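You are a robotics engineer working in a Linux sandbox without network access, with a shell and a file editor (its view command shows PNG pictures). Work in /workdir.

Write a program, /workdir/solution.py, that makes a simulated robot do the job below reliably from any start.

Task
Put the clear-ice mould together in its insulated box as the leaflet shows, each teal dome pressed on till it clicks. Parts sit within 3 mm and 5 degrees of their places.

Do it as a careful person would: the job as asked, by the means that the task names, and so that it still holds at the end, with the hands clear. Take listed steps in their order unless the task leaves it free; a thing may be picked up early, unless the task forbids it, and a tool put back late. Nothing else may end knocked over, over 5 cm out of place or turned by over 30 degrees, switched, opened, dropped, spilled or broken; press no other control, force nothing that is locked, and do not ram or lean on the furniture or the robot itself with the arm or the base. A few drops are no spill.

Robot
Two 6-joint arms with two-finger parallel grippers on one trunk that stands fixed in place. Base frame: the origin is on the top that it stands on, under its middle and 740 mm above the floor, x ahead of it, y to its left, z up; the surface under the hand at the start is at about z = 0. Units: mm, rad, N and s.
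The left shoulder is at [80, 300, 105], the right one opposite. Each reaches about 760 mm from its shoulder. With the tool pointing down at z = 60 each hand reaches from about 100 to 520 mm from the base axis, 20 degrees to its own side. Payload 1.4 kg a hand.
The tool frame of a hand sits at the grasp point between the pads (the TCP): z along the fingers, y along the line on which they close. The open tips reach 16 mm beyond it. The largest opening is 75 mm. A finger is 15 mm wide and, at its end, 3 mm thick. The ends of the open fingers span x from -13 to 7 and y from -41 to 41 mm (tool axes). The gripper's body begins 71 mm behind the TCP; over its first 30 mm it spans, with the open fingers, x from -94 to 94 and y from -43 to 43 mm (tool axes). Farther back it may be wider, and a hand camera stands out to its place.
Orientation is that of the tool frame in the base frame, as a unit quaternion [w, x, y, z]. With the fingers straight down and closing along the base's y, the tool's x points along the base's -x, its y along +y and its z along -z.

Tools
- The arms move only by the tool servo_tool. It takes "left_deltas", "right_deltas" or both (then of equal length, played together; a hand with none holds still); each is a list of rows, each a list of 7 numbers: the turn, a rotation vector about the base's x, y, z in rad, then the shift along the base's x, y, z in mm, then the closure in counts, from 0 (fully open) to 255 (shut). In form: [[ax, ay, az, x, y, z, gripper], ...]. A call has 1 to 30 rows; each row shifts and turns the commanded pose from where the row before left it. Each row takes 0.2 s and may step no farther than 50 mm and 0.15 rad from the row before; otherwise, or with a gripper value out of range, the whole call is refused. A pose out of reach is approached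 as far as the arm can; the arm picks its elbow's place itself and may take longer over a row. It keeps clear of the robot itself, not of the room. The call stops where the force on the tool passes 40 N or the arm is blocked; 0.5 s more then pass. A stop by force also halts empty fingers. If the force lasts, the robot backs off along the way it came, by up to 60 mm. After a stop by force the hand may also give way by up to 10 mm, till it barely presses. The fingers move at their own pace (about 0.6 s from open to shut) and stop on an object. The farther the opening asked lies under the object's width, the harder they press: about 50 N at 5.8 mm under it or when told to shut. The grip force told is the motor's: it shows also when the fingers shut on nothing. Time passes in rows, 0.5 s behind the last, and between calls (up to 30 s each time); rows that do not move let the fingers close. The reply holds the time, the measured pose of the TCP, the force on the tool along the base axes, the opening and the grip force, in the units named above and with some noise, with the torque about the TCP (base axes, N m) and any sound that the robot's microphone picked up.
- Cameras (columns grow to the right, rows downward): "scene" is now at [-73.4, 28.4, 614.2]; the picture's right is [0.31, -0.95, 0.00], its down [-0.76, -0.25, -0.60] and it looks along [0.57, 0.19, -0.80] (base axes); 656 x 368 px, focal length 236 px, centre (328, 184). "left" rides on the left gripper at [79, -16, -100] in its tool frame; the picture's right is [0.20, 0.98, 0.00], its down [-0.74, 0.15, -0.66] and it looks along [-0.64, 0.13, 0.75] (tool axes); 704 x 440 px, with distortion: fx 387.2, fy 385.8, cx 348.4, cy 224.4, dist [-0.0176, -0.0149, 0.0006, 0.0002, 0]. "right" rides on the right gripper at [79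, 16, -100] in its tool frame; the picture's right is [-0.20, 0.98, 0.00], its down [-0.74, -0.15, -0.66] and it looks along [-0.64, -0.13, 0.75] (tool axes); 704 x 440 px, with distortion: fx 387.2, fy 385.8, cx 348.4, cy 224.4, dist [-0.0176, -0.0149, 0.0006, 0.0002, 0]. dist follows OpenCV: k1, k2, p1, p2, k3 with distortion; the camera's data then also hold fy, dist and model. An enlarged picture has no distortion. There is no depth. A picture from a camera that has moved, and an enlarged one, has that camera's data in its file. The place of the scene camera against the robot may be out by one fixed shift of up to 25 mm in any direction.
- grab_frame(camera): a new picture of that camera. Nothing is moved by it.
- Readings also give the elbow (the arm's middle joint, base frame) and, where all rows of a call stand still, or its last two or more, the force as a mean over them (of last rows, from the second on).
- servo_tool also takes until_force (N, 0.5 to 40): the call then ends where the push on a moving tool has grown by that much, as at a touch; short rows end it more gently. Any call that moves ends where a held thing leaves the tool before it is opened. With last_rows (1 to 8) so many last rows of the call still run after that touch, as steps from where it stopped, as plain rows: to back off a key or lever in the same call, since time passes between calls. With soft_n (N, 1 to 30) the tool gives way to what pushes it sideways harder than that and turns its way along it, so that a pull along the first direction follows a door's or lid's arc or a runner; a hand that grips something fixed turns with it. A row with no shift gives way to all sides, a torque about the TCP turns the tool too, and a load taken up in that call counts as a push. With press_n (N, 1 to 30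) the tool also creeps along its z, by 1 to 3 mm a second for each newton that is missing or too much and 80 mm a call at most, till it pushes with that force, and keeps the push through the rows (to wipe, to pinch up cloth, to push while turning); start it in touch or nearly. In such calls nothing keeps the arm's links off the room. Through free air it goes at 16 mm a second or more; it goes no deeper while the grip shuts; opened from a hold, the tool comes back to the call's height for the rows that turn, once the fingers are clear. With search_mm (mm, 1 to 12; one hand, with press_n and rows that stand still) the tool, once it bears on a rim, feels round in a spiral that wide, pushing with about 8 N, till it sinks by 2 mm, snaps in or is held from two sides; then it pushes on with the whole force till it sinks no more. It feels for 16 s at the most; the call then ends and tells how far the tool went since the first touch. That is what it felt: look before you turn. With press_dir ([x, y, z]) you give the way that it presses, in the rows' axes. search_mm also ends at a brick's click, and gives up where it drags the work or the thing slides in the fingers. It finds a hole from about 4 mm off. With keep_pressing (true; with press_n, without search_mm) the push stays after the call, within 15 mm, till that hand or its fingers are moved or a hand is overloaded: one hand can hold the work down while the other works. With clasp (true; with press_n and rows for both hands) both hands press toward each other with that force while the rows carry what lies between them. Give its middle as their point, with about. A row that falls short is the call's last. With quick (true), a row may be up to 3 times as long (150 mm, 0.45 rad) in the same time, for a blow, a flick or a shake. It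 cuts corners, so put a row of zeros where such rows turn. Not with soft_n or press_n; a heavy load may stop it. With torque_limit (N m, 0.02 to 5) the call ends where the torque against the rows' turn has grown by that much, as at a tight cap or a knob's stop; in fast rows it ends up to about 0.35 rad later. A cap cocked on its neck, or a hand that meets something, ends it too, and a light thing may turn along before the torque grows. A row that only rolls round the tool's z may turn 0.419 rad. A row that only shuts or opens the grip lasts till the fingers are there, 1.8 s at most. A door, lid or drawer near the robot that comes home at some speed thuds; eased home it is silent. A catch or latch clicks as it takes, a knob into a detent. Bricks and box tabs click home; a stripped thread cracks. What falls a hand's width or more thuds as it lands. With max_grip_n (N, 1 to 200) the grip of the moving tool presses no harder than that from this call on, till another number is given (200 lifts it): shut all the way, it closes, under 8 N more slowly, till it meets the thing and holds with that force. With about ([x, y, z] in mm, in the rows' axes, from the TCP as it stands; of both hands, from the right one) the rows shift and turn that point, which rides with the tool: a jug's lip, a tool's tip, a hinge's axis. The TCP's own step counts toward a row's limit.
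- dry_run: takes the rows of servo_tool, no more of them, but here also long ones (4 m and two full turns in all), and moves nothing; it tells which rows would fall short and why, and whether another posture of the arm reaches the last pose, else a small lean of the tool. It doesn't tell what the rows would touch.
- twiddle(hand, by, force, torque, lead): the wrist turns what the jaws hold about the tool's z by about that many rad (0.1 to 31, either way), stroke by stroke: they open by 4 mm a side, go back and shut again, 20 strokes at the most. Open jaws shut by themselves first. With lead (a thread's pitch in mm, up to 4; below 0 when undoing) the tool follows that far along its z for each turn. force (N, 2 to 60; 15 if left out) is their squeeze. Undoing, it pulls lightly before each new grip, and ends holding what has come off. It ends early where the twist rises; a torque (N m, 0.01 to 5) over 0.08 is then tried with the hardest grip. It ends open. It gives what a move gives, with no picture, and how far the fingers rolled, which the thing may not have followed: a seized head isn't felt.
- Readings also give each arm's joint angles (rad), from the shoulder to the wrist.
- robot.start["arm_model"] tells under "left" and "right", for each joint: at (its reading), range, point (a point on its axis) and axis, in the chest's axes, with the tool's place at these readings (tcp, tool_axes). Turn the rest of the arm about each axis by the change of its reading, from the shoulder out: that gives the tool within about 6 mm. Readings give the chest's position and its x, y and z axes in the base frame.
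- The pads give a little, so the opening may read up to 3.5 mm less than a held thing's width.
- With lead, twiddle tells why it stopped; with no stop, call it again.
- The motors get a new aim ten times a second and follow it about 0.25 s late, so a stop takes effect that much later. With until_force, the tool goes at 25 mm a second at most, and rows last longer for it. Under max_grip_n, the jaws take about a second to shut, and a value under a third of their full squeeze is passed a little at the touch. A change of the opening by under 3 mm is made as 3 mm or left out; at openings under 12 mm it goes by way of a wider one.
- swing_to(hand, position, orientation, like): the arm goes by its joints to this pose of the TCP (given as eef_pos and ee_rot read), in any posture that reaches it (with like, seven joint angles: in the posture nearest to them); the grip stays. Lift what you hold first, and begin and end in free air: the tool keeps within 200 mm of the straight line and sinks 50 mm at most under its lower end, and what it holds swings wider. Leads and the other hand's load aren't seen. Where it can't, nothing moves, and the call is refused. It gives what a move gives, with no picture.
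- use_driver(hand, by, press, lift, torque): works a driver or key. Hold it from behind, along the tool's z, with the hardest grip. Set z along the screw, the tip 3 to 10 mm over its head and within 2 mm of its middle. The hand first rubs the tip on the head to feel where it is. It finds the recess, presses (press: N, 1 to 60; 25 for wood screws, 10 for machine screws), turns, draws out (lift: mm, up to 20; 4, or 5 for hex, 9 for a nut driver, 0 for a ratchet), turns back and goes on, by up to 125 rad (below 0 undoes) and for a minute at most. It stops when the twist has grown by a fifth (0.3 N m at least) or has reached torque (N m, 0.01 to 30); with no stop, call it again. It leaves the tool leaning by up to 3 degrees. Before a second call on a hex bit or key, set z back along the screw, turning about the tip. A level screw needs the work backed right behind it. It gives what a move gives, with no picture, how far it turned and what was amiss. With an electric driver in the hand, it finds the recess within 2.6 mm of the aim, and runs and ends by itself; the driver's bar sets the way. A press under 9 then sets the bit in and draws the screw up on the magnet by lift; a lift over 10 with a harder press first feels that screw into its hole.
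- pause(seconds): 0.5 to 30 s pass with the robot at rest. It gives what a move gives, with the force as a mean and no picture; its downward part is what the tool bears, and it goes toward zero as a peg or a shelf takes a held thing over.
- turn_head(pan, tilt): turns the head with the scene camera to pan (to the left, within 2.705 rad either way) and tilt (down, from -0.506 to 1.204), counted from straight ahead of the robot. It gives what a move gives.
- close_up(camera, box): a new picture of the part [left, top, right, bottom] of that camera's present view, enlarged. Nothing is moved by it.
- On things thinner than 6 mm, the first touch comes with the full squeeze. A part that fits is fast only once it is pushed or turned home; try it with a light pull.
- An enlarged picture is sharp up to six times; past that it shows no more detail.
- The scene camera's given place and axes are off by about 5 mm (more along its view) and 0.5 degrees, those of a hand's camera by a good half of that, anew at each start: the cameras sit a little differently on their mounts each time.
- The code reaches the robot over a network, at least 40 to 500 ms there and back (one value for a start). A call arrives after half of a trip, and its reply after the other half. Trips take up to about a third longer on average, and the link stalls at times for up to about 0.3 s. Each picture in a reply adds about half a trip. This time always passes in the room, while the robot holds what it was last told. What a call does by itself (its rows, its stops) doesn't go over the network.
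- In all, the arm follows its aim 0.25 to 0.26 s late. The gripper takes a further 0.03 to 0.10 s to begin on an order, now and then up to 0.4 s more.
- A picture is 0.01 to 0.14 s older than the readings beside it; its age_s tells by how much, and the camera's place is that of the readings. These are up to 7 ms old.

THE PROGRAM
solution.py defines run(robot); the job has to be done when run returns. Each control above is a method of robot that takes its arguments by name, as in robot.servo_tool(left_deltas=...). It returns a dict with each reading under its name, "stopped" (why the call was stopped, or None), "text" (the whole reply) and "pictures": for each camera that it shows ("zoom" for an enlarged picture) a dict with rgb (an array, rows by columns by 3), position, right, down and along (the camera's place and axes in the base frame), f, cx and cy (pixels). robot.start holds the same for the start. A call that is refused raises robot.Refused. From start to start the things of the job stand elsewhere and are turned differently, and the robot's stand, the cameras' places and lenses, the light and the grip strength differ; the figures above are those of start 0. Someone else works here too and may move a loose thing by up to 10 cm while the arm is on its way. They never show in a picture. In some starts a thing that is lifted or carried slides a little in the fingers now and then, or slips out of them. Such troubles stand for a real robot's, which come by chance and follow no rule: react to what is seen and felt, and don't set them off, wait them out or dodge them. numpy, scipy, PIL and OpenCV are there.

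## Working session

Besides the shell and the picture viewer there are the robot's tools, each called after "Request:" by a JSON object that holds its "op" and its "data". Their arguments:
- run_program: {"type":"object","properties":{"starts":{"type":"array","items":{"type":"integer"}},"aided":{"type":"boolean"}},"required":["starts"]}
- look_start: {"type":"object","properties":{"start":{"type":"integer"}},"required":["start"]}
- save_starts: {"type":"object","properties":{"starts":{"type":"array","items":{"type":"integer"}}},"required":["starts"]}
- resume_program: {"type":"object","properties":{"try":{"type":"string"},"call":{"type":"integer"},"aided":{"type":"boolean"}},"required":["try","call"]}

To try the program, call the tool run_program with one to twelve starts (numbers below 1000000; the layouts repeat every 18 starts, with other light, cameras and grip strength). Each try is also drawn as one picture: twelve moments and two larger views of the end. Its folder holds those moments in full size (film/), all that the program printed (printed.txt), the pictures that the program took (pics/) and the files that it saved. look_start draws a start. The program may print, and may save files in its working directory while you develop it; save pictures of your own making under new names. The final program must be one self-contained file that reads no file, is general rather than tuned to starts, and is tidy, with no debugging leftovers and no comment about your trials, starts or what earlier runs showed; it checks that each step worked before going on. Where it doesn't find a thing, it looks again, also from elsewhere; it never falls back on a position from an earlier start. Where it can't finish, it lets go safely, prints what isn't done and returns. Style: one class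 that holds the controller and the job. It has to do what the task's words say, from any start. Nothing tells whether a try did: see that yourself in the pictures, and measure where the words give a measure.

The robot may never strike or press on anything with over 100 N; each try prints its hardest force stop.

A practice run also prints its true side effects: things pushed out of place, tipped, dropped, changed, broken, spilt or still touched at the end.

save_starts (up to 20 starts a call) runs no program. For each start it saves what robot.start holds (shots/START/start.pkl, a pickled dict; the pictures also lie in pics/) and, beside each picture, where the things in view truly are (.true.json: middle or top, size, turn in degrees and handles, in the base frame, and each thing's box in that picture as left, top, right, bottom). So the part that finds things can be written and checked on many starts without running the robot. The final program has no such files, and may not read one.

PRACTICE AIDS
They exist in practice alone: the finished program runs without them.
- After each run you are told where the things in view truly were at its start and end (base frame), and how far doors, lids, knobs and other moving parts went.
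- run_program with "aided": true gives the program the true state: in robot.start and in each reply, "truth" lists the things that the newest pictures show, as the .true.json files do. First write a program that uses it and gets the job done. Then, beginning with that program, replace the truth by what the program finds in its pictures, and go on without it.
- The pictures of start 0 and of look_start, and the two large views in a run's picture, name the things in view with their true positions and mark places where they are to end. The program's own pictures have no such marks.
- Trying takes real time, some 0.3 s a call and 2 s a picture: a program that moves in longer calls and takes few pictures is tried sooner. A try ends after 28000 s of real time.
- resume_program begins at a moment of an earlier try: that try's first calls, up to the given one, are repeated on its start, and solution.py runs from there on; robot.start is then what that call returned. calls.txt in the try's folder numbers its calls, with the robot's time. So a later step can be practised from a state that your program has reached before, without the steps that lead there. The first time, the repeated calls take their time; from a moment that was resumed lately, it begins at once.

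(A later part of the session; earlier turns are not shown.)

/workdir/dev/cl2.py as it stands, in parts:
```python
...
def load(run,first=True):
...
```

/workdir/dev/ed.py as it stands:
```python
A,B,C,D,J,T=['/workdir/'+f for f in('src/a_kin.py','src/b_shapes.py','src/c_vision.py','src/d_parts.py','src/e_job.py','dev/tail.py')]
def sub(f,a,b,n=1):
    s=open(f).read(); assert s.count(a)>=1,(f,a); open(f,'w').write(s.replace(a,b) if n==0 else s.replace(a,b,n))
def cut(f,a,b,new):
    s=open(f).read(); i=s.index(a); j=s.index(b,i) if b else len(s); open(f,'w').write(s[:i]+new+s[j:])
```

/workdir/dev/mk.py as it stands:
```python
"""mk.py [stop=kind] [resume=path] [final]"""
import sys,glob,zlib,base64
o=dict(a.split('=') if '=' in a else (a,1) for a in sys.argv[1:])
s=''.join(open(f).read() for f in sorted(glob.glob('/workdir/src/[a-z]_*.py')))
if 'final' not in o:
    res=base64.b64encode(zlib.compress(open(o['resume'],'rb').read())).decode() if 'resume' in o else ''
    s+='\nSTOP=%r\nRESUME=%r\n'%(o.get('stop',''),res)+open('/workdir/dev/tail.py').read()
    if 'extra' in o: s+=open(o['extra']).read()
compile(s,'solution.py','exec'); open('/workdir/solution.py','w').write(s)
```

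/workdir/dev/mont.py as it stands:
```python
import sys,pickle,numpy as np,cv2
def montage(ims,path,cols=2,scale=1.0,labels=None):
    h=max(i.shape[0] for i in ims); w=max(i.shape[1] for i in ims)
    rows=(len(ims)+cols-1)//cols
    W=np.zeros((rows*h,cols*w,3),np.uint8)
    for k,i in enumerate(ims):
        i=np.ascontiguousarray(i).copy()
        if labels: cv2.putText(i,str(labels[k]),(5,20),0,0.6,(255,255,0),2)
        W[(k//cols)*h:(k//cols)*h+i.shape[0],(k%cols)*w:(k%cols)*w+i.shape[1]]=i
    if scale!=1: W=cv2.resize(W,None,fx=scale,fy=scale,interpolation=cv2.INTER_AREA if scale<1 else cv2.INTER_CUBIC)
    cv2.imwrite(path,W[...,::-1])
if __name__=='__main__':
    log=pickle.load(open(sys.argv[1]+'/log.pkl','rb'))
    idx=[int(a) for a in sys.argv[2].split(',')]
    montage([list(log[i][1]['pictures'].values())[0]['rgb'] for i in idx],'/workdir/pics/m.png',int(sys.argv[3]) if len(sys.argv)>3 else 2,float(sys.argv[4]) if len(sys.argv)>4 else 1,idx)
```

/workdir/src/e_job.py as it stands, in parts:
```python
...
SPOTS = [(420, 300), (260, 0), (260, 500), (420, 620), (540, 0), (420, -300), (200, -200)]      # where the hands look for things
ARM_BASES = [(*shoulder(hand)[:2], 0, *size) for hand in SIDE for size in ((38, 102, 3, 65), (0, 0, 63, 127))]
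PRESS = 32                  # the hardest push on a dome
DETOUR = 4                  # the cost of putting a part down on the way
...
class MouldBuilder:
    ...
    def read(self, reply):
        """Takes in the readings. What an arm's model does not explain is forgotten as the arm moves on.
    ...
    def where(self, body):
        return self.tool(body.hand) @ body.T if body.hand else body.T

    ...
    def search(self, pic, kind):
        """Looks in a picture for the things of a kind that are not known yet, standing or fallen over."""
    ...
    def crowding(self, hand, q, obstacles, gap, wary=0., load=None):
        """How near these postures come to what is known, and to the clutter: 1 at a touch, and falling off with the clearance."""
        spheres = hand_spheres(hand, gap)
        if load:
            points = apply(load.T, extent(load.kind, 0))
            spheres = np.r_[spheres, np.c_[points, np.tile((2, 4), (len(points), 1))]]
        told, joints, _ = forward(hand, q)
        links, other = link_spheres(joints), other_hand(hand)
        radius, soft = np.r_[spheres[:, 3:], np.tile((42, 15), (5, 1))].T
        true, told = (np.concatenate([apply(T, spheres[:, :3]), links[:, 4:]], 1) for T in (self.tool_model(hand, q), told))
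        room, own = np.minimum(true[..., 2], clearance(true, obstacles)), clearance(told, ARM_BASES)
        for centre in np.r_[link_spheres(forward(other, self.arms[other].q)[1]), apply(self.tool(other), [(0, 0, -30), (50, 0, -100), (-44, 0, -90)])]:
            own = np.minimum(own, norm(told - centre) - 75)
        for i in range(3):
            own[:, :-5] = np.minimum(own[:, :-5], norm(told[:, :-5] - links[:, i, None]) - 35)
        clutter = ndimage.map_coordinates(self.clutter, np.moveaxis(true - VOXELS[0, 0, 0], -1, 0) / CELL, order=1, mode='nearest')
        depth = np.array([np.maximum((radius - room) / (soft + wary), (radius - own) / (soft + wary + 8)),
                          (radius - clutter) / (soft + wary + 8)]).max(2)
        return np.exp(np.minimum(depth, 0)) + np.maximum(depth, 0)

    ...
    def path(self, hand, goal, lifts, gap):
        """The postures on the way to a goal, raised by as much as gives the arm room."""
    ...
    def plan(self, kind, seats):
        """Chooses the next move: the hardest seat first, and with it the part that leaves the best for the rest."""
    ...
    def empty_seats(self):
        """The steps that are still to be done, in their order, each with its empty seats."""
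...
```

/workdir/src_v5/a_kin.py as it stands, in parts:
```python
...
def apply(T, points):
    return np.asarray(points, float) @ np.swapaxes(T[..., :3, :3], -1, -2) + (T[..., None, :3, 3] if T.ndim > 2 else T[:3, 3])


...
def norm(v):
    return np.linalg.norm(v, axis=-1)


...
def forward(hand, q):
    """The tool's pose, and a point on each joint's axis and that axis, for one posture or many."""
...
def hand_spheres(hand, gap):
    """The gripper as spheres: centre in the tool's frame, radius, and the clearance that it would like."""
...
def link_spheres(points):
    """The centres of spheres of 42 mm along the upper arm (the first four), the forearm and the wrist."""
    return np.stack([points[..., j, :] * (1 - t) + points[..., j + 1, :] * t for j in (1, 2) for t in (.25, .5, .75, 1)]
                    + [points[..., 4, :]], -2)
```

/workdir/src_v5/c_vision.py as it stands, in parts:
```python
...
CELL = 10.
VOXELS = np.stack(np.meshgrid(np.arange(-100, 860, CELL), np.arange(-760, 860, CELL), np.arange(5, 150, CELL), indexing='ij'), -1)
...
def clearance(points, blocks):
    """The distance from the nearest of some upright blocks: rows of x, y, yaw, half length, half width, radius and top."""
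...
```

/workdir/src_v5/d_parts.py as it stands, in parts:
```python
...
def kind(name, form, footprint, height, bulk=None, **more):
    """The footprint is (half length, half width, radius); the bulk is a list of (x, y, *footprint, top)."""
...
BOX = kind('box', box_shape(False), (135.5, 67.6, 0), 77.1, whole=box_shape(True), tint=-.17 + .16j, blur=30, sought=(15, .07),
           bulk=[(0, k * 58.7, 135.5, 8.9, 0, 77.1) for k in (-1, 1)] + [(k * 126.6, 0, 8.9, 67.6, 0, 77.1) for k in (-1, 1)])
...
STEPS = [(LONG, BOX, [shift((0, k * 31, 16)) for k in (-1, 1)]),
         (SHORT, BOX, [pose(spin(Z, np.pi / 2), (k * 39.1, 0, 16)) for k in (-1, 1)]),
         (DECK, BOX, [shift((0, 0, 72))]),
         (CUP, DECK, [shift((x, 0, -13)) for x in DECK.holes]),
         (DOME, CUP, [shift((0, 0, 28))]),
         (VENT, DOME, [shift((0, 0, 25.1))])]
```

View /workdir/pics/m.png

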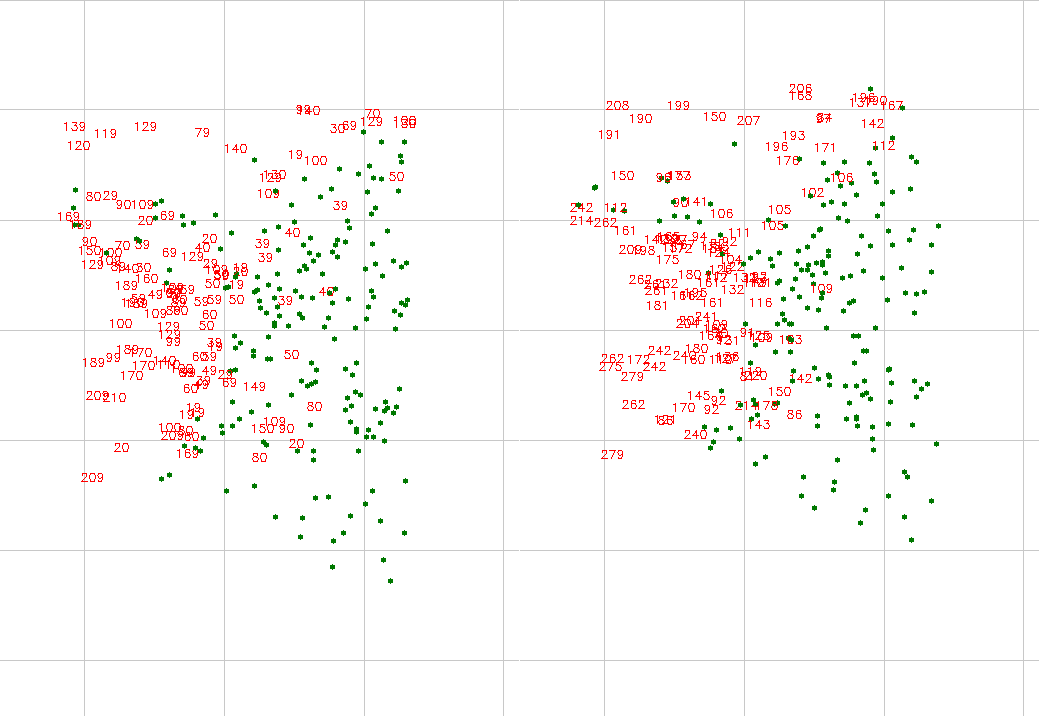

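```bash
cd /workdir/dev; cat > g5.py <<'E'
from lib import *
from scipy.optimize import minimize
Q,L=pickle.load(open('/tmp/guard.pkl','rb'))
first=np.where(L.any(1),L.argmax(1),21)
q=np.array([Q[i,f] for i,f in enumerate(first) if f<21]+[Q[i,f-1] for i,f in enumerate(first)]); y=np.r_[np.ones((first<21).sum()),np.zeros(len(first))]
# recorded real stops
extra=np.array([[-1.38,.66,-.22,-.47,-.33,1.48],[-1.3,.72,-.33,-.9,-.62,-.86]]); q=np.r_[q,extra]; y=np.r_[y,1,1]
T,P,_=forward('left',q); S=hand_spheres('left',75); links=link_spheres(P)
pts=np.concatenate([apply(T,S[:,:3]),links[:,4:]],1); rad=np.r_[S[:,3],[42]*5]
def depth(blocks): return (rad-clearance(pts,blocks))
old=depth(ARM_BASES+[(0,0,0,0,0,40,700)])
print('old: blocked depth pct',np.percentile(old.max(1)[y==1],[0,5,25,50,75,100]),'free',np.percentile(old.max(1)[y==0],[50,75,90,95,100]), old.max(1)[-2:])
names=np.array(['finger']*30+['root']*6+['body']*6+['cam']*12+['link']*5)
for i in np.argsort(old.max(1)+1e3*(y==0))[:26]:
    k=old[i].argmax(); print('%.0f'%old[i,k],names[k],pts[i,k].round(),'tcp',T[i,:3,3].round(),'cam',pts[i,46].round(),'body',pts[i,40].round(),'fore',links[i,5].round())
E
python3 g5.py
```

```text
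old: blocked depth pct [-27.48 -11.99  10.73  21.35  39.53  81.54] free [-7.13 14.9  39.52 47.02 81.54] [-8.53  6.08]
-27 cam [ 34. 282. 164.] tcp [-13. 164. 120.] cam [ 56. 284. 170.] body [ -2. 178. 256.] fore [ 75. 331. 328.]
-26 cam [ 45. 299. 163.] tcp [-15. 181. 140.] cam [ 68. 300. 167.] body [ 12. 212. 271.] fore [ 93. 370. 311.]
-24 cam [ 41. 280. 161.] tcp [100. 162. 140.] cam [ 54. 300. 164.] body [ 91. 204. 270.] fore [ 33. 376. 308.]
-23 cam [ 61. 309. 160.] tcp [ 35. 181. 130.] cam [ 83. 316. 164.] body [ 50. 211. 263.] fore [ 62. 382. 306.]
-20 cam [ 57. 294. 157.] tcp [  7. 175. 120.] cam [ 79. 296. 162.] body [ 23. 196. 255.] fore [ 77. 359. 314.]
-19 cam [ 37. 263. 156.] tcp [152. 196. 140.] cam [ 38. 287. 159.] body [118. 229. 269.] fore [  4. 372. 299.]
-13 finger [ 51. -13.  38.] tcp [ 84. -40.  50.] cam [ 58. -77. 190.] body [165.  14. 146.] fore [132. 133. 308.]
-9 finger [  51. -186.   62.] tcp [  48. -142.   46.] cam [ -12. -156.  180.] body [ 130. -127.  155.] fore [118.   0. 289.]
-8 cam [ 83. 257. 145.] tcp [197. 186. 130.] cam [ 84. 280. 148.] body [163. 221. 258.] fore [ 10. 335. 309.]
-6 cam [ 67. 240. 143.] tcp [157. 150. 100.] cam [ 74. 262. 149.] body [147. 167. 236.] fore [ 51. 313. 324.]
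-6 cam [ 50. 245. 143.] tcp [125. 135. 130.] cam [ 61. 266. 145.] body [108. 182. 257.] fore [ 35. 360. 306.]
-2 body [-25.  67. 286.] tcp [-20.  99. 170.] cam [-97. 211. 227.] body [-25. 109. 307.] fore [ 33. 247. 384.]
0 finger [18. 36. 48.] tcp [36. 74. 60.] cam [ 77.  58. 201.] body [-36. 142. 155.] fore [ 24. 251. 310.]
0 root [-46.  32. 241.] tcp [ -4.  69. 150.] cam [-105.  176.  156.] body [-39. 116. 274.] fore [ 30. 257. 362.]
1 finger [23. 33. 53.] tcp [62. 24. 60.] cam [133. 153.  61.] body [ 99.  76. 182.] fore [ 73. 252. 311.]
4 cam [100. 265. 133.] tcp [184. 182.  70.] cam [108. 286. 141.] body [186. 179. 207.] fore [ 73. 288. 324.]
4 cam [ 92. 267. 133.] tcp [128. 138. 130.] cam [109. 284. 134.] body [126. 198. 253.] fore [ 17. 350. 303.]
5 body [ 50.  64. 186.] tcp [138.  23.  40.] cam [-2. 70. 36.] body [ 77.  51. 160.] fore [ 57. 204. 309.]
6 root [39. 33. 67.] tcp [106.  53.  20.] cam [-22. 127.  18.] body [ 53.  92. 141.] fore [ 52. 248. 294.]
6 finger [  95. -214.   43.] tcp [ 135. -229.   52.] cam [ 222. -110.   56.] body [ 172. -182.  175.] fore [145.  -7. 285.]
6 root [40. 32. 69.] tcp [106.  50.  20.] cam [-19. 128.  24.] body [ 58.  88. 143.] fore [ 54. 248. 296.]
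6 root [ 42. -29.  89.] tcp [ 75. -78.  20.] cam [143.  52.  15.] body [113. -22. 139.] fore [ 95. 145. 294.]
7 cam [43.  2. 35.] tcp [ 146. -107.   20.] cam [58. 11. 35.] body [120. -63. 148.] fore [ 87. 110. 297.]
7 finger [17. 29. 84.] tcp [60. 33. 90.] cam [ 82. 179.  86.] body [ 77.  98. 210.] fore [ 60. 299. 306.]
7 cam [ 92. 243.  94.] tcp [ 22. 110.  90.] cam [105. 232.  94.] body [ 62. 156. 213.] fore [ 54. 340. 296.]
8 cam [ 79. 193.  46.] tcp [92. 47. 50.] cam [ 62. 191.  46.] body [ 86. 114. 170.] fore [ 58. 314. 281.]
```

```bash
cd /workdir; cat > /tmp/e3.py <<'E'
import sys; sys.path.insert(0,'/workdir/dev')
from ed import *
sub(J,"(0, 0, 63, 127))]","(0, 0, 63, 150))]")
sub(J,"""        room, own = np.minimum(true[..., 2], clearance(true, obstacles)), clearance(told, ARM_BASES)
""","""        room, own = np.minimum(true[..., 2], clearance(true, obstacles)), clearance(told, ARM_BASES)
        clutter = ndimage.map_coordinates(self.clutter, np.moveaxis(true - VOXELS[0, 0, 0], -1, 0) / CELL, order=1, mode='nearest')
        clutter = np.minimum(clutter, own - GUARD)
""")
sub(J,"""            own[:, :-5] = np.minimum(own[:, :-5], norm(told[:, :-5] - links[:, i, None]) - 35)
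        clutter = ndimage.map_coordinates(self.clutter, np.moveaxis(true - VOXELS[0, 0, 0], -1, 0) / CELL, order=1, mode='nearest')
""","""            own[:, :-5] = np.minimum(own[:, :-5], norm(told[:, :-5] - links[:, i, None]) - 35)
""")
sub(J,"PRESS = 32 ","GUARD = 16                  # by about so much the robot keeps its hands off those bases\nPRESS = 32 ")
E
python3 /tmp/e3.py; sed -n 40,60p dev/lib.py; cat > dev/p6.py <<'E'
from lib import *
import re
def load(d,f):
    st=pickle.load(open(f,'rb')); j=MouldBuilder(Record(start=pickle.load(open('/workdir/shots/0/start.pkl','rb'))))
    kinds={k.name:k for k in (BOX,*[x[0] for x in STEPS])}
    for b in st['bodies']: b.kind=kinds[b.kind]
    j.__dict__.update(st); n=int(re.search(r'state_(\d+)',f)[1])
    c=[g for g in glob.glob(d+'/clutter*.npy') if int(re.search(r'clutter(\d+)',g)[1])<=n]
    j.clutter=np.load(max(c,key=lambda g:int(re.search(r'clutter(\d+)',g)[1]))).astype(float); return j,n
if __name__=='__main__':
  for run in sys.argv[1:]:
    d=glob.glob('/workdir/runs/%s'%run)[0]; log=open(d+'/log.txt').read()
    for f in sorted(glob.glob(d+'/state_*.pkl'),key=lambda f:int(re.search(r'state_(\d+)',f)[1])):
        j,n=load(d,f); kind,seats=j.empty_seats()[0]
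        if not kind.round: continue
        old=re.search(r'\[%d \d+\] PLAN (\w+) (\w+) tilt (\S+) .* cost (\S+) \((\S+) (\S+)'%n,log)
        try: p=j.plan(kind,seats)
        except RuntimeError as e: print(run,n,e); continue
        new=(p.hand,'%.0f'%np.degrees(np.arccos(-(p.part.T@p.hold)[2,2])),'%.1f'%p.cost,'%.1f'%p.part.T[0,3],'%.1f'%p.part.T[1,3])
        if old.groups()[1:3]!=new[:2] or abs(float(old[4])-p.cost)>.5: print(run,n,*old.groups(),'=>',*new,'' if p.seat.final else 'detour',flush=True)
E
cd dev; (timeout 550 python3 p6.py 019_start23 019_start27 019_start19 019_start20 019_start21 > /tmp/a.txt 2>&1 &  timeout 550 python3 p6.py 019_start25 019_start26 019_start29 019_start30 019_start33 > /tmp/b.txt 2>&1; wait); cat /tmp/a.txt /tmp/b.txt
```

```text
    kinds={k.name:k for k in (BOX,*[x[0] for x in STEPS])}
    for b in st['bodies']: b.kind=kinds[b.kind]
    j.__dict__.update(st); pic.rgb=cv2.imread(d+'/p%03d.png'%k)[...,::-1].copy(); pic.planes={}
    return j,pic,j.bodies[i]
019_start23 202 cup right 27 2.3 524.0 -225.9 => right 24 2.2 394.4 -208.9 
019_start23 233 cup right 18 1.8 394.3 -208.8 => right 15 5.6 57.3 -141.2 
019_start23 264 cup left 18 3.6 57.0 -140.9 => left 30 9.0 57.0 -140.9 
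019_start27 337 dome left 15 2.1 137.8 195.0 => left 33 2.9 243.3 -239.8 
019_start27 437 vent left 21 0.5 230.8 -149.5 => left 24 0.5 230.8 -149.5 
019_start27 461 vent left 42 3.7 135.1 -225.9 => right 33 9.5 135.1 -225.9 detour
019_start27 480 vent left 42 5.8 135.1 -226.0 => right 36 11.5 32.2 -86.5 detour
019_start27 526 vent right 33 10.8 32.2 -86.5 => right 36 11.5 32.2 -86.5 detour
019_start27 559 vent left 30 3.7 244.7 202.6 => left 33 3.8 244.7 202.6 
019_start19 431 vent left 33 3.7 207.4 -242.0 => left 30 3.7 207.4 -242.0 
019_start20 267 cup left 24 3.0 107.0 -126.4 => left 33 3.9 107.0 -126.4 
019_start20 430 vent right 33 3.4 200.6 -287.2 => right 3 7.5 200.6 -287.2 detour
019_start20 466 vent left 24 0.8 214.9 197.7 => left 33 1.3 404.1 -179.8 
019_start25 449 vent left 36 12.4 130.9 -181.8 => left 36 13.3 130.9 -181.8 detour
019_start25 476 vent left 27 3.9 227.5 136.1 => left 30 3.9 227.5 136.1 
019_start26 213 cup right 24 2.0 520.1 -125.7 => right 21 1.9 411.5 -123.6 
019_start29 381 vent right 27 4.8 179.4 -255.6 => right 30 7.0 179.4 -255.6 
019_start29 447 vent left 33 2.5 150.3 -192.1 => left 42 5.0 150.3 -192.1 
019_start30 218 cup left 21 2.1 511.7 177.2 => left 12 1.5 360.9 150.0 
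019_start30 266 cup left 3 1.7 147.2 456.3 => left 9 2.0 147.2 456.3 
019_start30 374 dome left 9 3.3 141.4 209.3 => left 24 5.8 141.4 209.3 
019_start33 308 dome right 39 5.5 660.9 -155.1 => right 27 4.7 277.5 -279.4 
019_start33 349 dome left 39 4.9 277.4 -279.4 => left 36 6.3 277.4 -279.4 
```

```bash
cd /workdir/dev; python3 - <<'E'
from ed import *
sub(J,"GUARD = 16 ","GUARD = 8  ")
E
(timeout 550 python3 p6.py 019_start23 019_start27 019_start20 > /tmp/a.txt 2>&1 &  timeout 550 python3 p6.py 019_start25 019_start29 019_start30 019_start33 > /tmp/b.txt 2>&1; wait); cat /tmp/a.txt /tmp/b.txt
```

```text
019_start23 202 cup right 27 2.3 524.0 -225.9 => right 24 2.2 394.4 -208.9 
019_start23 264 cup left 18 3.6 57.0 -140.9 => left 24 6.0 57.0 -140.9 
019_start27 337 dome left 15 2.1 137.8 195.0 => left 30 2.8 243.3 -239.8 
019_start27 437 vent left 21 0.5 230.8 -149.5 => left 24 0.5 230.8 -149.5 
019_start27 461 vent left 42 3.7 135.1 -225.9 => left 45 7.7 135.1 -225.9 
019_start27 480 vent left 42 5.8 135.1 -226.0 => right 30 9.2 135.1 -226.0 detour
019_start27 526 vent right 33 10.8 32.2 -86.5 => right 36 11.4 32.2 -86.5 detour
019_start27 559 vent left 30 3.7 244.7 202.6 => left 33 3.7 244.7 202.6 
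019_start20 267 cup left 24 3.0 107.0 -126.4 => left 30 3.5 107.0 -126.4 
019_start20 430 vent right 33 3.4 200.6 -287.2 => right 30 6.4 200.6 -287.2 
019_start20 466 vent left 24 0.8 214.9 197.7 => left 33 1.3 404.1 -179.8 
019_start25 449 vent left 36 12.4 130.9 -181.8 => left 36 13.3 130.9 -181.8 detour
019_start25 476 vent left 27 3.9 227.5 136.1 => left 30 3.9 227.5 136.1 
019_start29 381 vent right 27 4.8 179.4 -255.6 => right 30 7.0 179.4 -255.6 
019_start29 447 vent left 33 2.5 150.3 -192.1 => left 39 4.1 150.3 -192.1 
019_start30 266 cup left 3 1.7 147.2 456.3 => left 6 1.8 147.2 456.3 
019_start30 374 dome left 9 3.3 141.4 209.3 => left 24 4.6 141.4 209.3 
019_start33 229 cup left 27 2.4 127.4 -143.9 => left 30 2.7 127.4 -143.9 
019_start33 349 dome left 39 4.9 277.4 -279.4 => left 39 6.1 277.4 -279.4 
```

```bash
cd /workdir; python3 dev/mk.py; python3 -m pyflakes solution.py 2>/dev/null | head
```

```text
(no output)
```

Request:
{"op": "run_program", "data": {"starts": [36,40,42,44,46,49,50,51,52,53,61,63]}}

```text
start 36: the program ran to its end; ended at 911 s after 564 calls; force stops 0; side effects: none; picture: runs/021_start36/film.png
truly, at the start (base frame, mm): long baffle middle [446.0, 334.0, 34.0], turned 172.0 degrees; short baffle middle [371.0, 272.0, 34.0], turned 172.0 degrees; long baffle middle [441.0, 298.0, 34.0], turned 172.0 degrees; short baffle middle [502.0, 254.0, 34.0], turned 172.0 degrees; mould deck middle [304.0, 56.0, 13.0], turned -89.0 degrees; lower ball mould middle [337.0, -136.0, 16.0], turned 0.0 degrees; overflow vent middle [145.0, -160.0, 13.0], turned 54.0 degrees; lower ball mould middle [173.0, 48.0, 16.0], turned -159.0 degrees; overflow vent middle [185.0, -234.0, 13.0], turned 180.0 degrees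; lower ball mould middle [445.0, -143.0, 16.0], turned 111.0 degrees; overflow vent middle [472.0, -284.0, 13.0], turned -4.0 degrees; upper ball mould middle [538.0, -138.0, 18.0], turned 170.0 degrees; upper ball mould middle [400.0, -240.0, 18.0], turned 100.0 degrees; upper ball mould middle [611.0, -265.0, 18.0], turned -143.0 degrees; baffle holder middle [441.0, 298.0, 10.0], turned -98.0 degrees; button plate middle [440.0, -365.0, 17.0], turned 0.0 degrees
truly, at the end (base frame, mm): long baffle middle [429.0, 50.0, 44.0], turned 90.0 degrees; mould deck middle [459.0, 51.0, 85.0], turned -90.0 degrees; lower ball mould middle [459.0, 50.0, 75.0], turned 4.0 degrees; overflow vent middle [459.0, 50.0, 125.0], turned 157.0 degrees; lower ball mould middle [460.0, 130.0, 75.0], turned -80.0 degrees; overflow vent middle [459.0, 130.0, 125.0], turned -91.0 degrees; lower ball mould middle [459.0, -28.0, 75.0], turned 67.0 degrees; overflow vent middle [459.0, -28.0, 125.0], turned 85.0 degrees; upper ball mould middle [459.0, 50.0, 105.0], turned -173.0 degrees; upper ball mould middle [460.0, 130.0, 105.0], turned 80.0 degrees; upper ball mould middle [459.0, -28.0, 105.0], turned 163.0 degrees; valve spring middle [266.0, -493.0, 16.0], turned 90.0 degrees; valve spring middle [266.0, -449.0, 16.0], turned 90.0 degrees; valve spring middle [266.0, -537.0, 16.0], turned 90.0 degrees; valve spring middle [266.0, -405.0, 16.0], turned 90.0 degrees; bowl seal middle [260.0, 535.0, 4.0], turned 90.0 degrees
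calls 564 robot s 909.1 real s 1578

start 40: the program ran to its end; ended at 880 s after 549 calls; force stops 0; side effects: none; picture: runs/021_start40/film.png
truly, at the start (base frame, mm): long baffle middle [460.0, 419.0, 34.0], turned 171.0 degrees; short baffle middle [384.0, 358.0, 34.0], turned 171.0 degrees; long baffle middle [454.0, 384.0, 34.0], turned 171.0 degrees; short baffle middle [514.0, 338.0, 34.0], turned 171.0 degrees; mould deck middle [305.0, 177.0, 13.0], turned -92.0 degrees; lower ball mould middle [351.0, -171.0, 16.0], turned 68.0 degrees; overflow vent middle [222.0, 296.0, 13.0], turned 165.0 degrees; lower ball mould middle [446.0, -163.0, 16.0], turned 68.0 degrees; overflow vent middle [123.0, -54.0, 13.0], turned -134.0 degrees; lower ball mould middle [530.0, -67.0, 16.0], turned -35.0 degrees; overflow vent middle [160.0, -157.0, 13.0], turned 139.0 degrees; upper ball mould middle [111.0, 34.0, 18.0], turned -111.0 degrees; upper ball mould middle [672.0, -154.0, 18.0], turned -85.0 degrees; upper ball mould middle [342.0, -65.0, 18.0], turned -48.0 degrees; button plate middle [440.0, -265.0, 17.0], turned 0.0 degrees; plate rest middle [440.0, -265.0, 7.0], turned 0.0 degrees
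truly, at the end (base frame, mm): long baffle middle [429.0, 149.0, 44.0], turned 90.0 degrees; short baffle middle [460.0, 110.0, 44.0], turned -180.0 degrees; long baffle middle [491.0, 150.0, 44.0], turned 90.0 degrees; short baffle middle [460.0, 189.0, 44.0], turned -180.0 degrees; mould deck middle [461.0, 151.0, 85.0], turned -90.0 degrees; lower ball mould middle [462.0, 152.0, 75.0], turned 96.0 degrees; overflow vent middle [461.0, 229.0, 125.0], turned 96.0 degrees; lower ball mould middle [462.0, 229.0, 75.0], turned 92.0 degrees; overflow vent middle [460.0, 73.0, 125.0], turned -44.0 degrees; lower ball mould middle [460.0, 73.0, 75.0], turned -15.0 degrees; overflow vent middle [462.0, 152.0, 125.0], turned -144.0 degrees; upper ball mould middle [462.0, 229.0, 105.0], turned 5.0 degrees; upper ball mould middle [460.0, 73.0, 105.0], turned -128.0 degrees; upper ball mould middle [462.0, 152.0, 105.0], turned -10.0 degrees; valve spring middle [266.0, -481.0, 16.0], turned 90.0 degrees; valve spring middle [266.0, -525.0, 16.0], turned 90.0 degrees
calls 549 robot s 877.5 real s 1540

start 42: the program ran to its end; ended at 805 s after 494 calls; force stops 0; side effects: none; picture: runs/021_start42/film.png
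truly, at the start (base frame, mm): long baffle middle [409.0, 311.0, 34.0], turned -174.0 degrees; short baffle middle [351.0, 232.0, 34.0], turned -174.0 degrees; long baffle middle [413.0, 275.0, 34.0], turned -174.0 degrees; short baffle middle [482.0, 247.0, 34.0], turned -174.0 degrees; mould deck middle [170.0, 101.0, 13.0], turned 171.0 degrees; lower ball mould middle [163.0, -301.0, 16.0], turned -172.0 degrees; overflow vent middle [329.0, -394.0, 13.0], turned 34.0 degrees; lower ball mould middle [494.0, -228.0, 16.0], turned 94.0 degrees; overflow vent middle [109.0, -78.0, 13.0], turned 55.0 degrees; lower ball mould middle [604.0, -292.0, 16.0], turned 123.0 degrees; overflow vent middle [318.0, -125.0, 13.0], turned -27.0 degrees; upper ball mould middle [304.0, -45.0, 18.0], turned -45.0 degrees; upper ball mould middle [329.0, -218.0, 18.0], turned -20.0 degrees; upper ball mould middle [388.0, -311.0, 18.0], turned -163.0 degrees; baffle holder middle [413.0, 275.0, 10.0], turned -84.0 degrees; button plate middle [440.0, -415.0, 17.0], turned 0.0 degrees
truly, at the end (base frame, mm): long baffle middle [429.0, 0.0, 44.0], turned 90.0 degrees; short baffle middle [460.0, -40.0, 44.0], turned 180.0 degrees; mould deck middle [460.0, 1.0, 85.0], turned 90.0 degrees; lower ball mould middle [460.0, -77.0, 75.0], turned 13.0 degrees; overflow vent middle [460.0, -77.0, 125.0], turned 147.0 degrees; lower ball mould middle [459.0, 1.0, 75.0], turned 125.0 degrees; overflow vent middle [460.0, 80.0, 125.0], turned -179.0 degrees; lower ball mould middle [460.0, 80.0, 75.0], turned 165.0 degrees; overflow vent middle [459.0, 1.0, 125.0], turned 3.0 degrees; upper ball mould middle [460.0, 80.0, 105.0], turned -27.0 degrees; upper ball mould middle [460.0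, -77.0, 105.0], turned 57.0 degrees; upper ball mould middle [459.0, 1.0, 105.0], turned -24.0 degrees; valve spring middle [266.0, -499.0, 16.0], turned 90.0 degrees; bowl seal middle [260.0, 485.0, 4.0], turned 90.0 degrees; valve spring middle [266.0, -543.0, 16.0], turned 90.0 degrees; valve spring middle [266.0, -587.0, 16.0], turned 90.0 degrees
calls 494 robot s 802.7 real s 1342

start 44: the program ran to its end; ended at 877 s after 468 calls; force stops 0; side effects: none; picture: runs/021_start44/film.png
truly, at the start (base frame, mm): long baffle middle [364.0, 366.0, 34.0], turned 179.0 degrees; short baffle middle [297.0, 295.0, 34.0], turned 179.0 degrees; long baffle middle [364.0, 330.0, 34.0], turned 179.0 degrees; short baffle middle [429.0, 292.0, 34.0], turned 179.0 degrees; mould deck middle [261.0, 68.0, 13.0], turned -180.0 degrees; lower ball mould middle [136.0, -41.0, 16.0], turned 93.0 degrees; overflow vent middle [96.0, -141.0, 13.0], turned 147.0 degrees; lower ball mould middle [416.0, -124.0, 16.0], turned 83.0 degrees; overflow vent middle [321.0, 176.0, 13.0], turned 109.0 degrees; lower ball mould middle [524.0, -126.0, 16.0], turned 84.0 degrees; overflow vent middle [298.0, -275.0, 13.0], turned 32.0 degrees; upper ball mould middle [316.0, -156.0, 18.0], turned -60.0 degrees; upper ball mould middle [443.0, -205.0, 18.0], turned 86.0 degrees; upper ball mould middle [623.0, -153.0, 18.0], turned -142.0 degrees; baffle holder middle [364.0, 330.0, 10.0], turned -91.0 degrees; button plate middle [440.0, -315.0, 17.0], turned 0.0 degrees
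truly, at the end (base frame, mm): long baffle middle [429.0, 99.0, 44.0], turned 90.0 degrees; mould deck middle [459.0, 101.0, 85.0], turned 90.0 degrees; lower ball mould middle [459.0, 178.0, 75.0], turned 158.0 degrees; overflow vent middle [459.0, 178.0, 125.0], turned -112.0 degrees; lower ball mould middle [459.0, 101.0, 75.0], turned 89.0 degrees; overflow vent middle [459.0, 102.0, 125.0], turned 67.0 degrees; lower ball mould middle [459.0, 23.0, 75.0], turned 101.0 degrees; overflow vent middle [459.0, 23.0, 125.0], turned 96.0 degrees; upper ball mould middle [459.0, 101.0, 105.0], turned -66.0 degrees; upper ball mould middle [459.0, 178.0, 105.0], turned -160.0 degrees; upper ball mould middle [459.0, 23.0, 105.0], turned -76.0 degrees; valve spring middle [266.0, -443.0, 16.0], turned 90.0 degrees; valve spring middle [266.0, -399.0, 16.0], turned 90.0 degrees; valve spring middle [266.0, -487.0, 16.0], turned 90.0 degrees; valve spring middle [266.0, -531.0, 16.0], turned 90.0 degrees; valve holder middle [290.0, -465.0, 6.0], turned -90.0 degrees
calls 468 robot s 874.0 real s 1393

start 46: the program ran to its end; ended at 915 s after 573 calls; force stops 0; side effects: none; picture: runs/021_start46/film.png
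truly, at the start (base frame, mm): long baffle middle [388.0, 387.0, 34.0], turned -167.0 degrees; short baffle middle [340.0, 302.0, 34.0], turned -167.0 degrees; long baffle middle [396.0, 352.0, 34.0], turned -167.0 degrees; short baffle middle [469.0, 331.0, 34.0], turned -167.0 degrees; mould deck middle [196.0, 88.0, 13.0], turned -126.0 degrees; lower ball mould middle [345.0, -129.0, 16.0], turned 108.0 degrees; overflow vent middle [178.0, -157.0, 13.0], turned -57.0 degrees; lower ball mould middle [447.0, -148.0, 16.0], turned 4.0 degrees; overflow vent middle [195.0, -91.0, 13.0], turned 180.0 degrees; lower ball mould middle [532.0, -139.0, 16.0], turned 95.0 degrees; overflow vent middle [543.0, -218.0, 13.0], turned -101.0 degrees; upper ball mould middle [315.0, -218.0, 18.0], turned 165.0 degrees; upper ball mould middle [114.0, -129.0, 18.0], turned -5.0 degrees; upper ball mould middle [636.0, -206.0, 18.0], turned -76.0 degrees; button plate middle [440.0, -315.0, 17.0], turned 0.0 degrees; baffle holder middle [396.0, 352.0, 10.0], turned -77.0 degrees
truly, at the end (base frame, mm): long baffle middle [429.0, 99.0, 44.0], turned 90.0 degrees; mould deck middle [459.0, 101.0, 85.0], turned -90.0 degrees; lower ball mould middle [459.0, 180.0, 75.0], turned 144.0 degrees; overflow vent middle [459.0, 101.0, 125.0], turned -62.0 degrees; lower ball mould middle [458.0, 22.0, 75.0], turned 9.0 degrees; overflow vent middle [459.0, 179.0, 125.0], turned 175.0 degrees; lower ball mould middle [459.0, 101.0, 75.0], turned 100.0 degrees; overflow vent middle [458.0, 22.0, 125.0], turned -48.0 degrees; upper ball mould middle [459.0, 180.0, 105.0], turned -177.0 degrees; upper ball mould middle [459.0, 101.0, 105.0], turned 61.0 degrees; upper ball mould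 middle [458.0, 22.0, 105.0], turned -11.0 degrees; valve spring middle [266.0, -487.0, 16.0], turned 90.0 degrees; valve spring middle [266.0, -443.0, 16.0], turned 90.0 degrees; valve spring middle [266.0, -531.0, 16.0], turned 90.0 degrees; valve spring middle [266.0, -399.0, 16.0], turned 90.0 degrees; tap key middle [170.0, 624.0, 22.0], turned -90.0 degrees
calls 573 robot s 913.7 real s 1568

start 49: the program did not end by itself; ended at 37 s after 13 calls; force stops 0; side effects: none; picture: runs/021_start49/film.png
truly, at the start (base frame, mm): long baffle middle [385.0, 406.0, 34.0], turned -167.0 degrees; short baffle middle [337.0, 321.0, 34.0], turned -167.0 degrees; long baffle middle [393.0, 371.0, 34.0], turned -167.0 degrees; short baffle middle [465.0, 350.0, 34.0], turned -167.0 degrees; mould deck middle [310.0, 90.0, 13.0], turned -95.0 degrees; lower ball mould middle [165.0, -23.0, 16.0], turned 122.0 degrees; overflow vent middle [211.0, 216.0, 13.0], turned -71.0 degrees; lower ball mould middle [375.0, -191.0, 16.0], turned -47.0 degrees; overflow vent middle [373.0, -82.0, 13.0], turned 88.0 degrees; lower ball mould middle [309.0, -290.0, 16.0], turned -91.0 degrees; overflow vent middle [583.0, -167.0, 13.0], turned -122.0 degrees; upper ball mould middle [506.0, -103.0, 18.0], turned -51.0 degrees; upper ball mould middle [166.0, -183.0, 18.0], turned -35.0 degrees; upper ball mould middle [478.0, -209.0, 18.0], turned 75.0 degrees; button plate middle [440.0, -315.0, 17.0], turned 0.0 degrees; plate rest middle [440.0, -315.0, 7.0], turned 0.0 degrees
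truly, at the end (base frame, mm): long baffle middle [385.0, 406.0, 34.0], turned -167.0 degrees; short baffle middle [337.0, 321.0, 34.0], turned -167.0 degrees; long baffle middle [393.0, 371.0, 34.0], turned -167.0 degrees; short baffle middle [465.0, 350.0, 34.0], turned -167.0 degrees; mould deck middle [310.0, 90.0, 13.0], turned -95.0 degrees; lower ball mould middle [165.0, -23.0, 16.0], turned 122.0 degrees; overflow vent middle [211.0, 216.0, 13.0], turned -71.0 degrees; lower ball mould middle [375.0, -191.0, 16.0], turned -47.0 degrees; overflow vent middle [373.0, -82.0, 13.0], turned 88.0 degrees; lower ball mould middle [309.0, -290.0, 16.0], turned -91.0 degrees; overflow vent middle [583.0, -167.0, 13.0], turned -122.0 degrees; upper ball mould middle [506.0, -103.0, 18.0], turned -51.0 degrees; upper ball mould middle [166.0, -183.0, 18.0], turned -35.0 degrees; upper ball mould middle [478.0, -209.0, 18.0], turned 75.0 degrees; valve spring middle [266.0, -487.0, 16.0], turned 90.0 degrees; valve spring middle [266.0, -531.0, 16.0], turned 90.0 degrees

start 50: the program ran to its end; ended at 966 s after 496 calls; force stops 0; side effects: none; picture: runs/021_start50/film.png
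truly, at the start (base frame, mm): long baffle middle [388.0, 356.0, 34.0], turned -169.0 degrees; short baffle middle [337.0, 273.0, 34.0], turned -169.0 degrees; long baffle middle [395.0, 321.0, 34.0], turned -169.0 degrees; short baffle middle [467.0, 298.0, 34.0], turned -169.0 degrees; mould deck middle [218.0, 105.0, 13.0], turned 35.0 degrees; lower ball mould middle [313.0, -127.0, 16.0], turned 68.0 degrees; overflow vent middle [235.0, -34.0, 13.0], turned -122.0 degrees; lower ball mould middle [423.0, -168.0, 16.0], turned -176.0 degrees; overflow vent middle [177.0, -46.0, 13.0], turned -25.0 degrees; lower ball mould middle [502.0, -171.0, 16.0], turned 86.0 degrees; overflow vent middle [478.0, -249.0, 13.0], turned -90.0 degrees; upper ball mould middle [320.0, -232.0, 18.0], turned 79.0 degrees; upper ball mould middle [297.0, -326.0, 18.0], turned -61.0 degrees; upper ball mould middle [580.0, -273.0, 18.0], turned 5.0 degrees; baffle holder middle [395.0, 321.0, 10.0], turned -79.0 degrees; button plate middle [440.0, -365.0, 17.0], turned 0.0 degrees
truly, at the end (base frame, mm): long baffle middle [429.0, 50.0, 44.0], turned 90.0 degrees; mould deck middle [459.0, 51.0, 85.0], turned -90.0 degrees; lower ball mould middle [458.0, 130.0, 75.0], turned 63.0 degrees; overflow vent middle [459.0, 130.0, 125.0], turned -68.0 degrees; lower ball mould middle [459.0, -27.0, 75.0], turned 166.0 degrees; overflow vent middle [458.0, 51.0, 125.0], turned 29.0 degrees; lower ball mould middle [458.0, 51.0, 75.0], turned 104.0 degrees; overflow vent middle [459.0, -27.0, 125.0], turned -37.0 degrees; upper ball mould middle [458.0, 130.0, 105.0], turned 73.0 degrees; upper ball mould middle [459.0, -27.0, 105.0], turned 65.0 degrees; upper ball mould middle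 [458.0, 51.0, 105.0], turned -34.0 degrees; valve spring middle [266.0, -493.0, 16.0], turned 90.0 degrees; valve spring middle [266.0, -449.0, 16.0], turned 90.0 degrees; valve spring middle [266.0, -537.0, 16.0], turned 90.0 degrees; valve spring middle [266.0, -405.0, 16.0], turned 90.0 degrees; valve spring middle [266.0, -581.0, 16.0], turned 90.0 degrees
calls 496 robot s 962.4 real s 1530

start 51: the program ran to its end; ended at 880 s after 547 calls; force stops 0; side effects: none; picture: runs/021_start51/film.png
truly, at the start (base frame, mm): long baffle middle [349.0, 368.0, 34.0], turned -169.0 degrees; short baffle middle [298.0, 284.0, 34.0], turned -169.0 degrees; long baffle middle [356.0, 332.0, 34.0], turned -169.0 degrees; short baffle middle [427.0, 310.0, 34.0], turned -169.0 degrees; mould deck middle [310.0, 76.0, 13.0], turned -90.0 degrees; lower ball mould middle [123.0, -142.0, 16.0], turned 71.0 degrees; overflow vent middle [357.0, -193.0, 13.0], turned 69.0 degrees; lower ball mould middle [430.0, -189.0, 16.0], turned 94.0 degrees; overflow vent middle [316.0, -88.0, 13.0], turned 164.0 degrees; lower ball mould middle [510.0, -126.0, 16.0], turned 85.0 degrees; overflow vent middle [179.0, -11.0, 13.0], turned -158.0 degrees; upper ball mould middle [272.0, -278.0, 18.0], turned -54.0 degrees; upper ball mould middle [655.0, -156.0, 18.0], turned 149.0 degrees; upper ball mould middle [553.0, -221.0, 18.0], turned 76.0 degrees; button plate middle [440.0, -315.0, 17.0], turned 0.0 degrees; baffle holder middle [356.0, 332.0, 10.0], turned -79.0 degrees
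truly, at the end (base frame, mm): long baffle middle [429.0, 99.0, 44.0], turned 90.0 degrees; short baffle middle [460.0, 138.0, 44.0], turned 180.0 degrees; short baffle middle [460.0, 60.0, 44.0], turned -180.0 degrees; mould deck middle [461.0, 101.0, 85.0], turned -90.0 degrees; lower ball mould middle [461.0, 180.0, 75.0], turned 158.0 degrees; overflow vent middle [462.0, 23.0, 125.0], turned 111.0 degrees; lower ball mould middle [461.0, 23.0, 75.0], turned 173.0 degrees; overflow vent middle [461.0, 180.0, 125.0], turned -167.0 degrees; lower ball mould middle [460.0, 101.0, 75.0], turned 115.0 degrees; overflow vent middle [460.0, 101.0, 125.0], turned -88.0 degrees; upper ball mould middle [461.0, 180.0, 105.0], turned -86.0 degrees; upper ball mould middle [460.0, 101.0, 105.0], turned -156.0 degrees; upper ball mould middle [461.0, 23.0, 105.0], turned 164.0 degrees; valve spring middle [266.0, -487.0, 16.0], turned 90.0 degrees; valve spring middle [266.0, -531.0, 16.0], turned 90.0 degrees; valve spring middle [266.0, -575.0, 16.0], turned 90.0 degrees
calls 547 robot s 876.7 real s 1515

start 52: the program ran to its end; ended at 758 s after 463 calls; force stops 0; side effects: none; picture: runs/021_start52/film.png
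truly, at the start (base frame, mm): long baffle middle [404.0, 361.0, 34.0], turned 173.0 degrees; short baffle middle [331.0, 297.0, 34.0], turned 173.0 degrees; long baffle middle [400.0, 325.0, 34.0], turned 173.0 degrees; short baffle middle [462.0, 281.0, 34.0], turned 173.0 degrees; mould deck middle [305.0, 116.0, 13.0], turned -81.0 degrees; lower ball mould middle [316.0, -69.0, 16.0], turned 96.0 degrees; overflow vent middle [92.0, -98.0, 13.0], turned -139.0 degrees; lower ball mould middle [472.0, -94.0, 16.0], turned 104.0 degrees; overflow vent middle [299.0, -287.0, 13.0], turned -5.0 degrees; lower ball mould middle [641.0, -178.0, 16.0], turned 175.0 degrees; overflow vent middle [159.0, 50.0, 13.0], turned 30.0 degrees; upper ball mould middle [324.0, -185.0, 18.0], turned 87.0 degrees; upper ball mould middle [229.0, -281.0, 18.0], turned 65.0 degrees; upper ball mould middle [422.0, -203.0, 18.0], turned 86.0 degrees; baffle holder middle [400.0, 325.0, 10.0], turned -97.0 degrees; button plate middle [440.0, -315.0, 17.0], turned 0.0 degrees
truly, at the end (base frame, mm): long baffle middle [429.0, 100.0, 44.0], turned 90.0 degrees; mould deck middle [460.0, 101.0, 85.0], turned -90.0 degrees; lower ball mould middle [459.0, 102.0, 75.0], turned 89.0 degrees; overflow vent middle [459.0, 179.0, 125.0], turned -13.0 degrees; lower ball mould middle [459.0, 24.0, 75.0], turned 98.0 degrees; overflow vent middle [459.0, 24.0, 125.0], turned 60.0 degrees; lower ball mould middle [459.0, 179.0, 75.0], turned -178.0 degrees; overflow vent middle [459.0, 102.0, 125.0], turned 133.0 degrees; upper ball mould middle [459.0, 102.0, 105.0], turned 104.0 degrees; upper ball mould middle [459.0, 179.0, 105.0], turned 180.0 degrees; upper ball mould middle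 [459.0, 24.0, 105.0], turned 103.0 degrees; valve spring middle [266.0, -487.0, 16.0], turned 90.0 degrees; valve spring middle [266.0, -531.0, 16.0], turned 90.0 degrees; valve spring middle [266.0, -443.0, 16.0], turned 90.0 degrees; valve spring middle [266.0, -575.0, 16.0], turned 90.0 degrees; valve spring middle [266.0, -399.0, 16.0], turned 90.0 degrees
calls 463 robot s 755.8 real s 1269

start 53: the program ran to its end; ended at 1060 s after 539 calls; force stops 0; side effects: none; picture: runs/021_start53/film.png
truly, at the start (base frame, mm): long baffle middle [382.0, 426.0, 34.0], turned -169.0 degrees; short baffle middle [331.0, 342.0, 34.0], turned -169.0 degrees; long baffle middle [389.0, 390.0, 34.0], turned -169.0 degrees; short baffle middle [461.0, 368.0, 34.0], turned -169.0 degrees; mould deck middle [207.0, 135.0, 13.0], turned -74.0 degrees; lower ball mould middle [316.0, -55.0, 16.0], turned 46.0 degrees; overflow vent middle [335.0, 235.0, 13.0], turned 92.0 degrees; lower ball mould middle [413.0, -59.0, 16.0], turned 94.0 degrees; overflow vent middle [322.0, 76.0, 13.0], turned 153.0 degrees; lower ball mould middle [579.0, -71.0, 16.0], turned 105.0 degrees; overflow vent middle [120.0, -83.0, 13.0], turned -87.0 degrees; upper ball mould middle [321.0, -207.0, 18.0], turned -70.0 degrees; upper ball mould middle [444.0, -168.0, 18.0], turned 96.0 degrees; upper ball mould middle [551.0, -184.0, 18.0], turned -16.0 degrees; button plate middle [440.0, -265.0, 17.0], turned 0.0 degrees; plate rest middle [440.0, -265.0, 7.0], turned 0.0 degrees
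truly, at the end (base frame, mm): long baffle middle [429.0, 150.0, 44.0], turned 90.0 degrees; mould deck middle [459.0, 151.0, 85.0], turned 90.0 degrees; lower ball mould middle [459.0, 151.0, 75.0], turned 40.0 degrees; overflow vent middle [458.0, 150.0, 125.0], turned 62.0 degrees; lower ball mould middle [459.0, 229.0, 75.0], turned 125.0 degrees; overflow vent middle [460.0, 73.0, 125.0], turned 135.0 degrees; lower ball mould middle [459.0, 73.0, 75.0], turned 102.0 degrees; overflow vent middle [459.0, 229.0, 125.0], turned 15.0 degrees; upper ball mould middle [459.0, 151.0, 105.0], turned 69.0 degrees; upper ball mould middle [459.0, 229.0, 105.0], turned -150.0 degrees; upper ball mould middle [459.0, 73.0, 105.0], turned 58.0 degrees; valve spring middle [266.0, -481.0, 16.0], turned 90.0 degrees; valve spring middle [266.0, -437.0, 16.0], turned 90.0 degrees; valve spring middle [266.0, -525.0, 16.0], turned 90.0 degrees; valve spring middle [266.0, -393.0, 16.0], turned 90.0 degrees; valve spool middle [314.0, -481.0, 22.0], turned 90.0 degrees
calls 539 robot s 1055.9 real s 1647

start 61: the program ran to its end; ended at 1076 s after 499 calls; force stops 0; side effects: none; picture: runs/021_start61/film.png
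truly, at the start (base frame, mm): long baffle middle [260.0, 432.0, 34.0], turned -179.0 degrees; short baffle middle [196.0, 359.0, 34.0], turned -179.0 degrees; long baffle middle [261.0, 396.0, 34.0], turned -179.0 degrees; short baffle middle [328.0, 362.0, 34.0], turned -179.0 degrees; mould deck middle [201.0, 122.0, 13.0], turned 107.0 degrees; lower ball mould middle [277.0, -52.0, 16.0], turned 85.0 degrees; overflow vent middle [129.0, -183.0, 13.0], turned -44.0 degrees; lower ball mould middle [356.0, -51.0, 16.0], turned 93.0 degrees; overflow vent middle [237.0, -231.0, 13.0], turned 21.0 degrees; lower ball mould middle [455.0, -54.0, 16.0], turned 93.0 degrees; overflow vent middle [96.0, -45.0, 13.0], turned -179.0 degrees; upper ball mould middle [278.0, -142.0, 18.0], turned 84.0 degrees; upper ball mould middle [400.0, -133.0, 18.0], turned 90.0 degrees; upper ball mould middle [528.0, -186.0, 18.0], turned 59.0 degrees; button plate middle [390.0, -265.0, 17.0], turned 0.0 degrees; plate rest middle [390.0, -265.0, 7.0], turned 0.0 degrees
truly, at the end (base frame, mm): short baffle middle [410.0, 189.0, 44.0], turned 180.0 degrees; long baffle middle [379.0, 149.0, 44.0], turned 90.0 degrees; mould deck middle [410.0, 151.0, 85.0], turned -90.0 degrees; lower ball mould middle [410.0, 150.0, 75.0], turned 91.0 degrees; overflow vent middle [410.0, 150.0, 125.0], turned -63.0 degrees; lower ball mould middle [410.0, 229.0, 75.0], turned 136.0 degrees; overflow vent middle [411.0, 72.0, 125.0], turned 101.0 degrees; lower ball mould middle [411.0, 72.0, 75.0], turned 129.0 degrees; overflow vent middle [409.0, 229.0, 125.0], turned -65.0 degrees; upper ball mould middle [410.0, 229.0, 105.0], turned 115.0 degrees; upper ball mould middle [410.0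, 150.0, 105.0], turned 144.0 degrees; upper ball mould middle [411.0, 72.0, 105.0], turned 55.0 degrees; valve spring middle [216.0, -481.0, 16.0], turned 90.0 degrees; valve spring middle [216.0, -437.0, 16.0], turned 90.0 degrees; valve spring middle [216.0, -525.0, 16.0], turned 90.0 degrees; valve spool middle [264.0, -481.0, 22.0], turned 90.0 degrees
calls 499 robot s 1071.4 real s 1655

start 63: the program ran to its end; ended at 1270 s after 668 calls; force stops 0; side effects: none; picture: runs/021_start63/film.png
truly, at the start (base frame, mm): long baffle middle [362.0, 442.0, 34.0], turned -160.0 degrees; short baffle middle [325.0, 351.0, 34.0], turned -160.0 degrees; long baffle middle [374.0, 408.0, 34.0], turned -160.0 degrees; short baffle middle [449.0, 397.0, 34.0], turned -160.0 degrees; mould deck middle [250.0, 150.0, 13.0], turned -90.0 degrees; lower ball mould middle [288.0, -33.0, 16.0], turned 84.0 degrees; overflow vent middle [40.0, -86.0, 13.0], turned 108.0 degrees; lower ball mould middle [417.0, -46.0, 16.0], turned -173.0 degrees; overflow vent middle [142.0, -224.0, 13.0], turned 57.0 degrees; lower ball mould middle [355.0, -140.0, 16.0], turned 159.0 degrees; overflow vent middle [238.0, -148.0, 13.0], turned 5.0 degrees; upper ball mould middle [145.0, 195.0, 18.0], turned 93.0 degrees; upper ball mould middle [250.0, -238.0, 18.0], turned -4.0 degrees; upper ball mould middle [549.0, -153.0, 18.0], turned 114.0 degrees; button plate middle [390.0, -265.0, 17.0], turned 0.0 degrees; plate rest middle [390.0, -265.0, 7.0], turned 0.0 degrees
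truly, at the end (base frame, mm): long baffle middle [379.0, 149.0, 44.0], turned 90.0 degrees; short baffle middle [410.0, 189.0, 44.0], turned -180.0 degrees; mould deck middle [410.0, 149.0, 85.0], turned -90.0 degrees; lower ball mould middle [410.0, 148.0, 75.0], turned 138.0 degrees; overflow vent middle [410.0, 148.0, 125.0], turned -163.0 degrees; lower ball mould middle [410.0, 71.0, 75.0], turned -119.0 degrees; overflow vent middle [409.0, 71.0, 125.0], turned -128.0 degrees; lower ball mould middle [410.0, 226.0, 75.0], turned 166.0 degrees; overflow vent middle [410.0, 226.0, 125.0], turned 108.0 degrees; upper ball mould middle [410.0, 226.0, 105.0], turned 171.0 degrees; upper ball mould middle [410.0, 148.0, 105.0], turned 122.0 degrees; upper ball mould middle [410.0, 71.0, 105.0], turned 157.0 degrees; valve spring middle [216.0, -481.0, 16.0], turned 90.0 degrees; valve spring middle [216.0, -437.0, 16.0], turned 90.0 degrees; valve spring middle [216.0, -525.0, 16.0], turned 90.0 degrees; valve spring middle [216.0, -393.0, 16.0], turned 90.0 degrees
calls 668 robot s 1266.9 real s 2178
```

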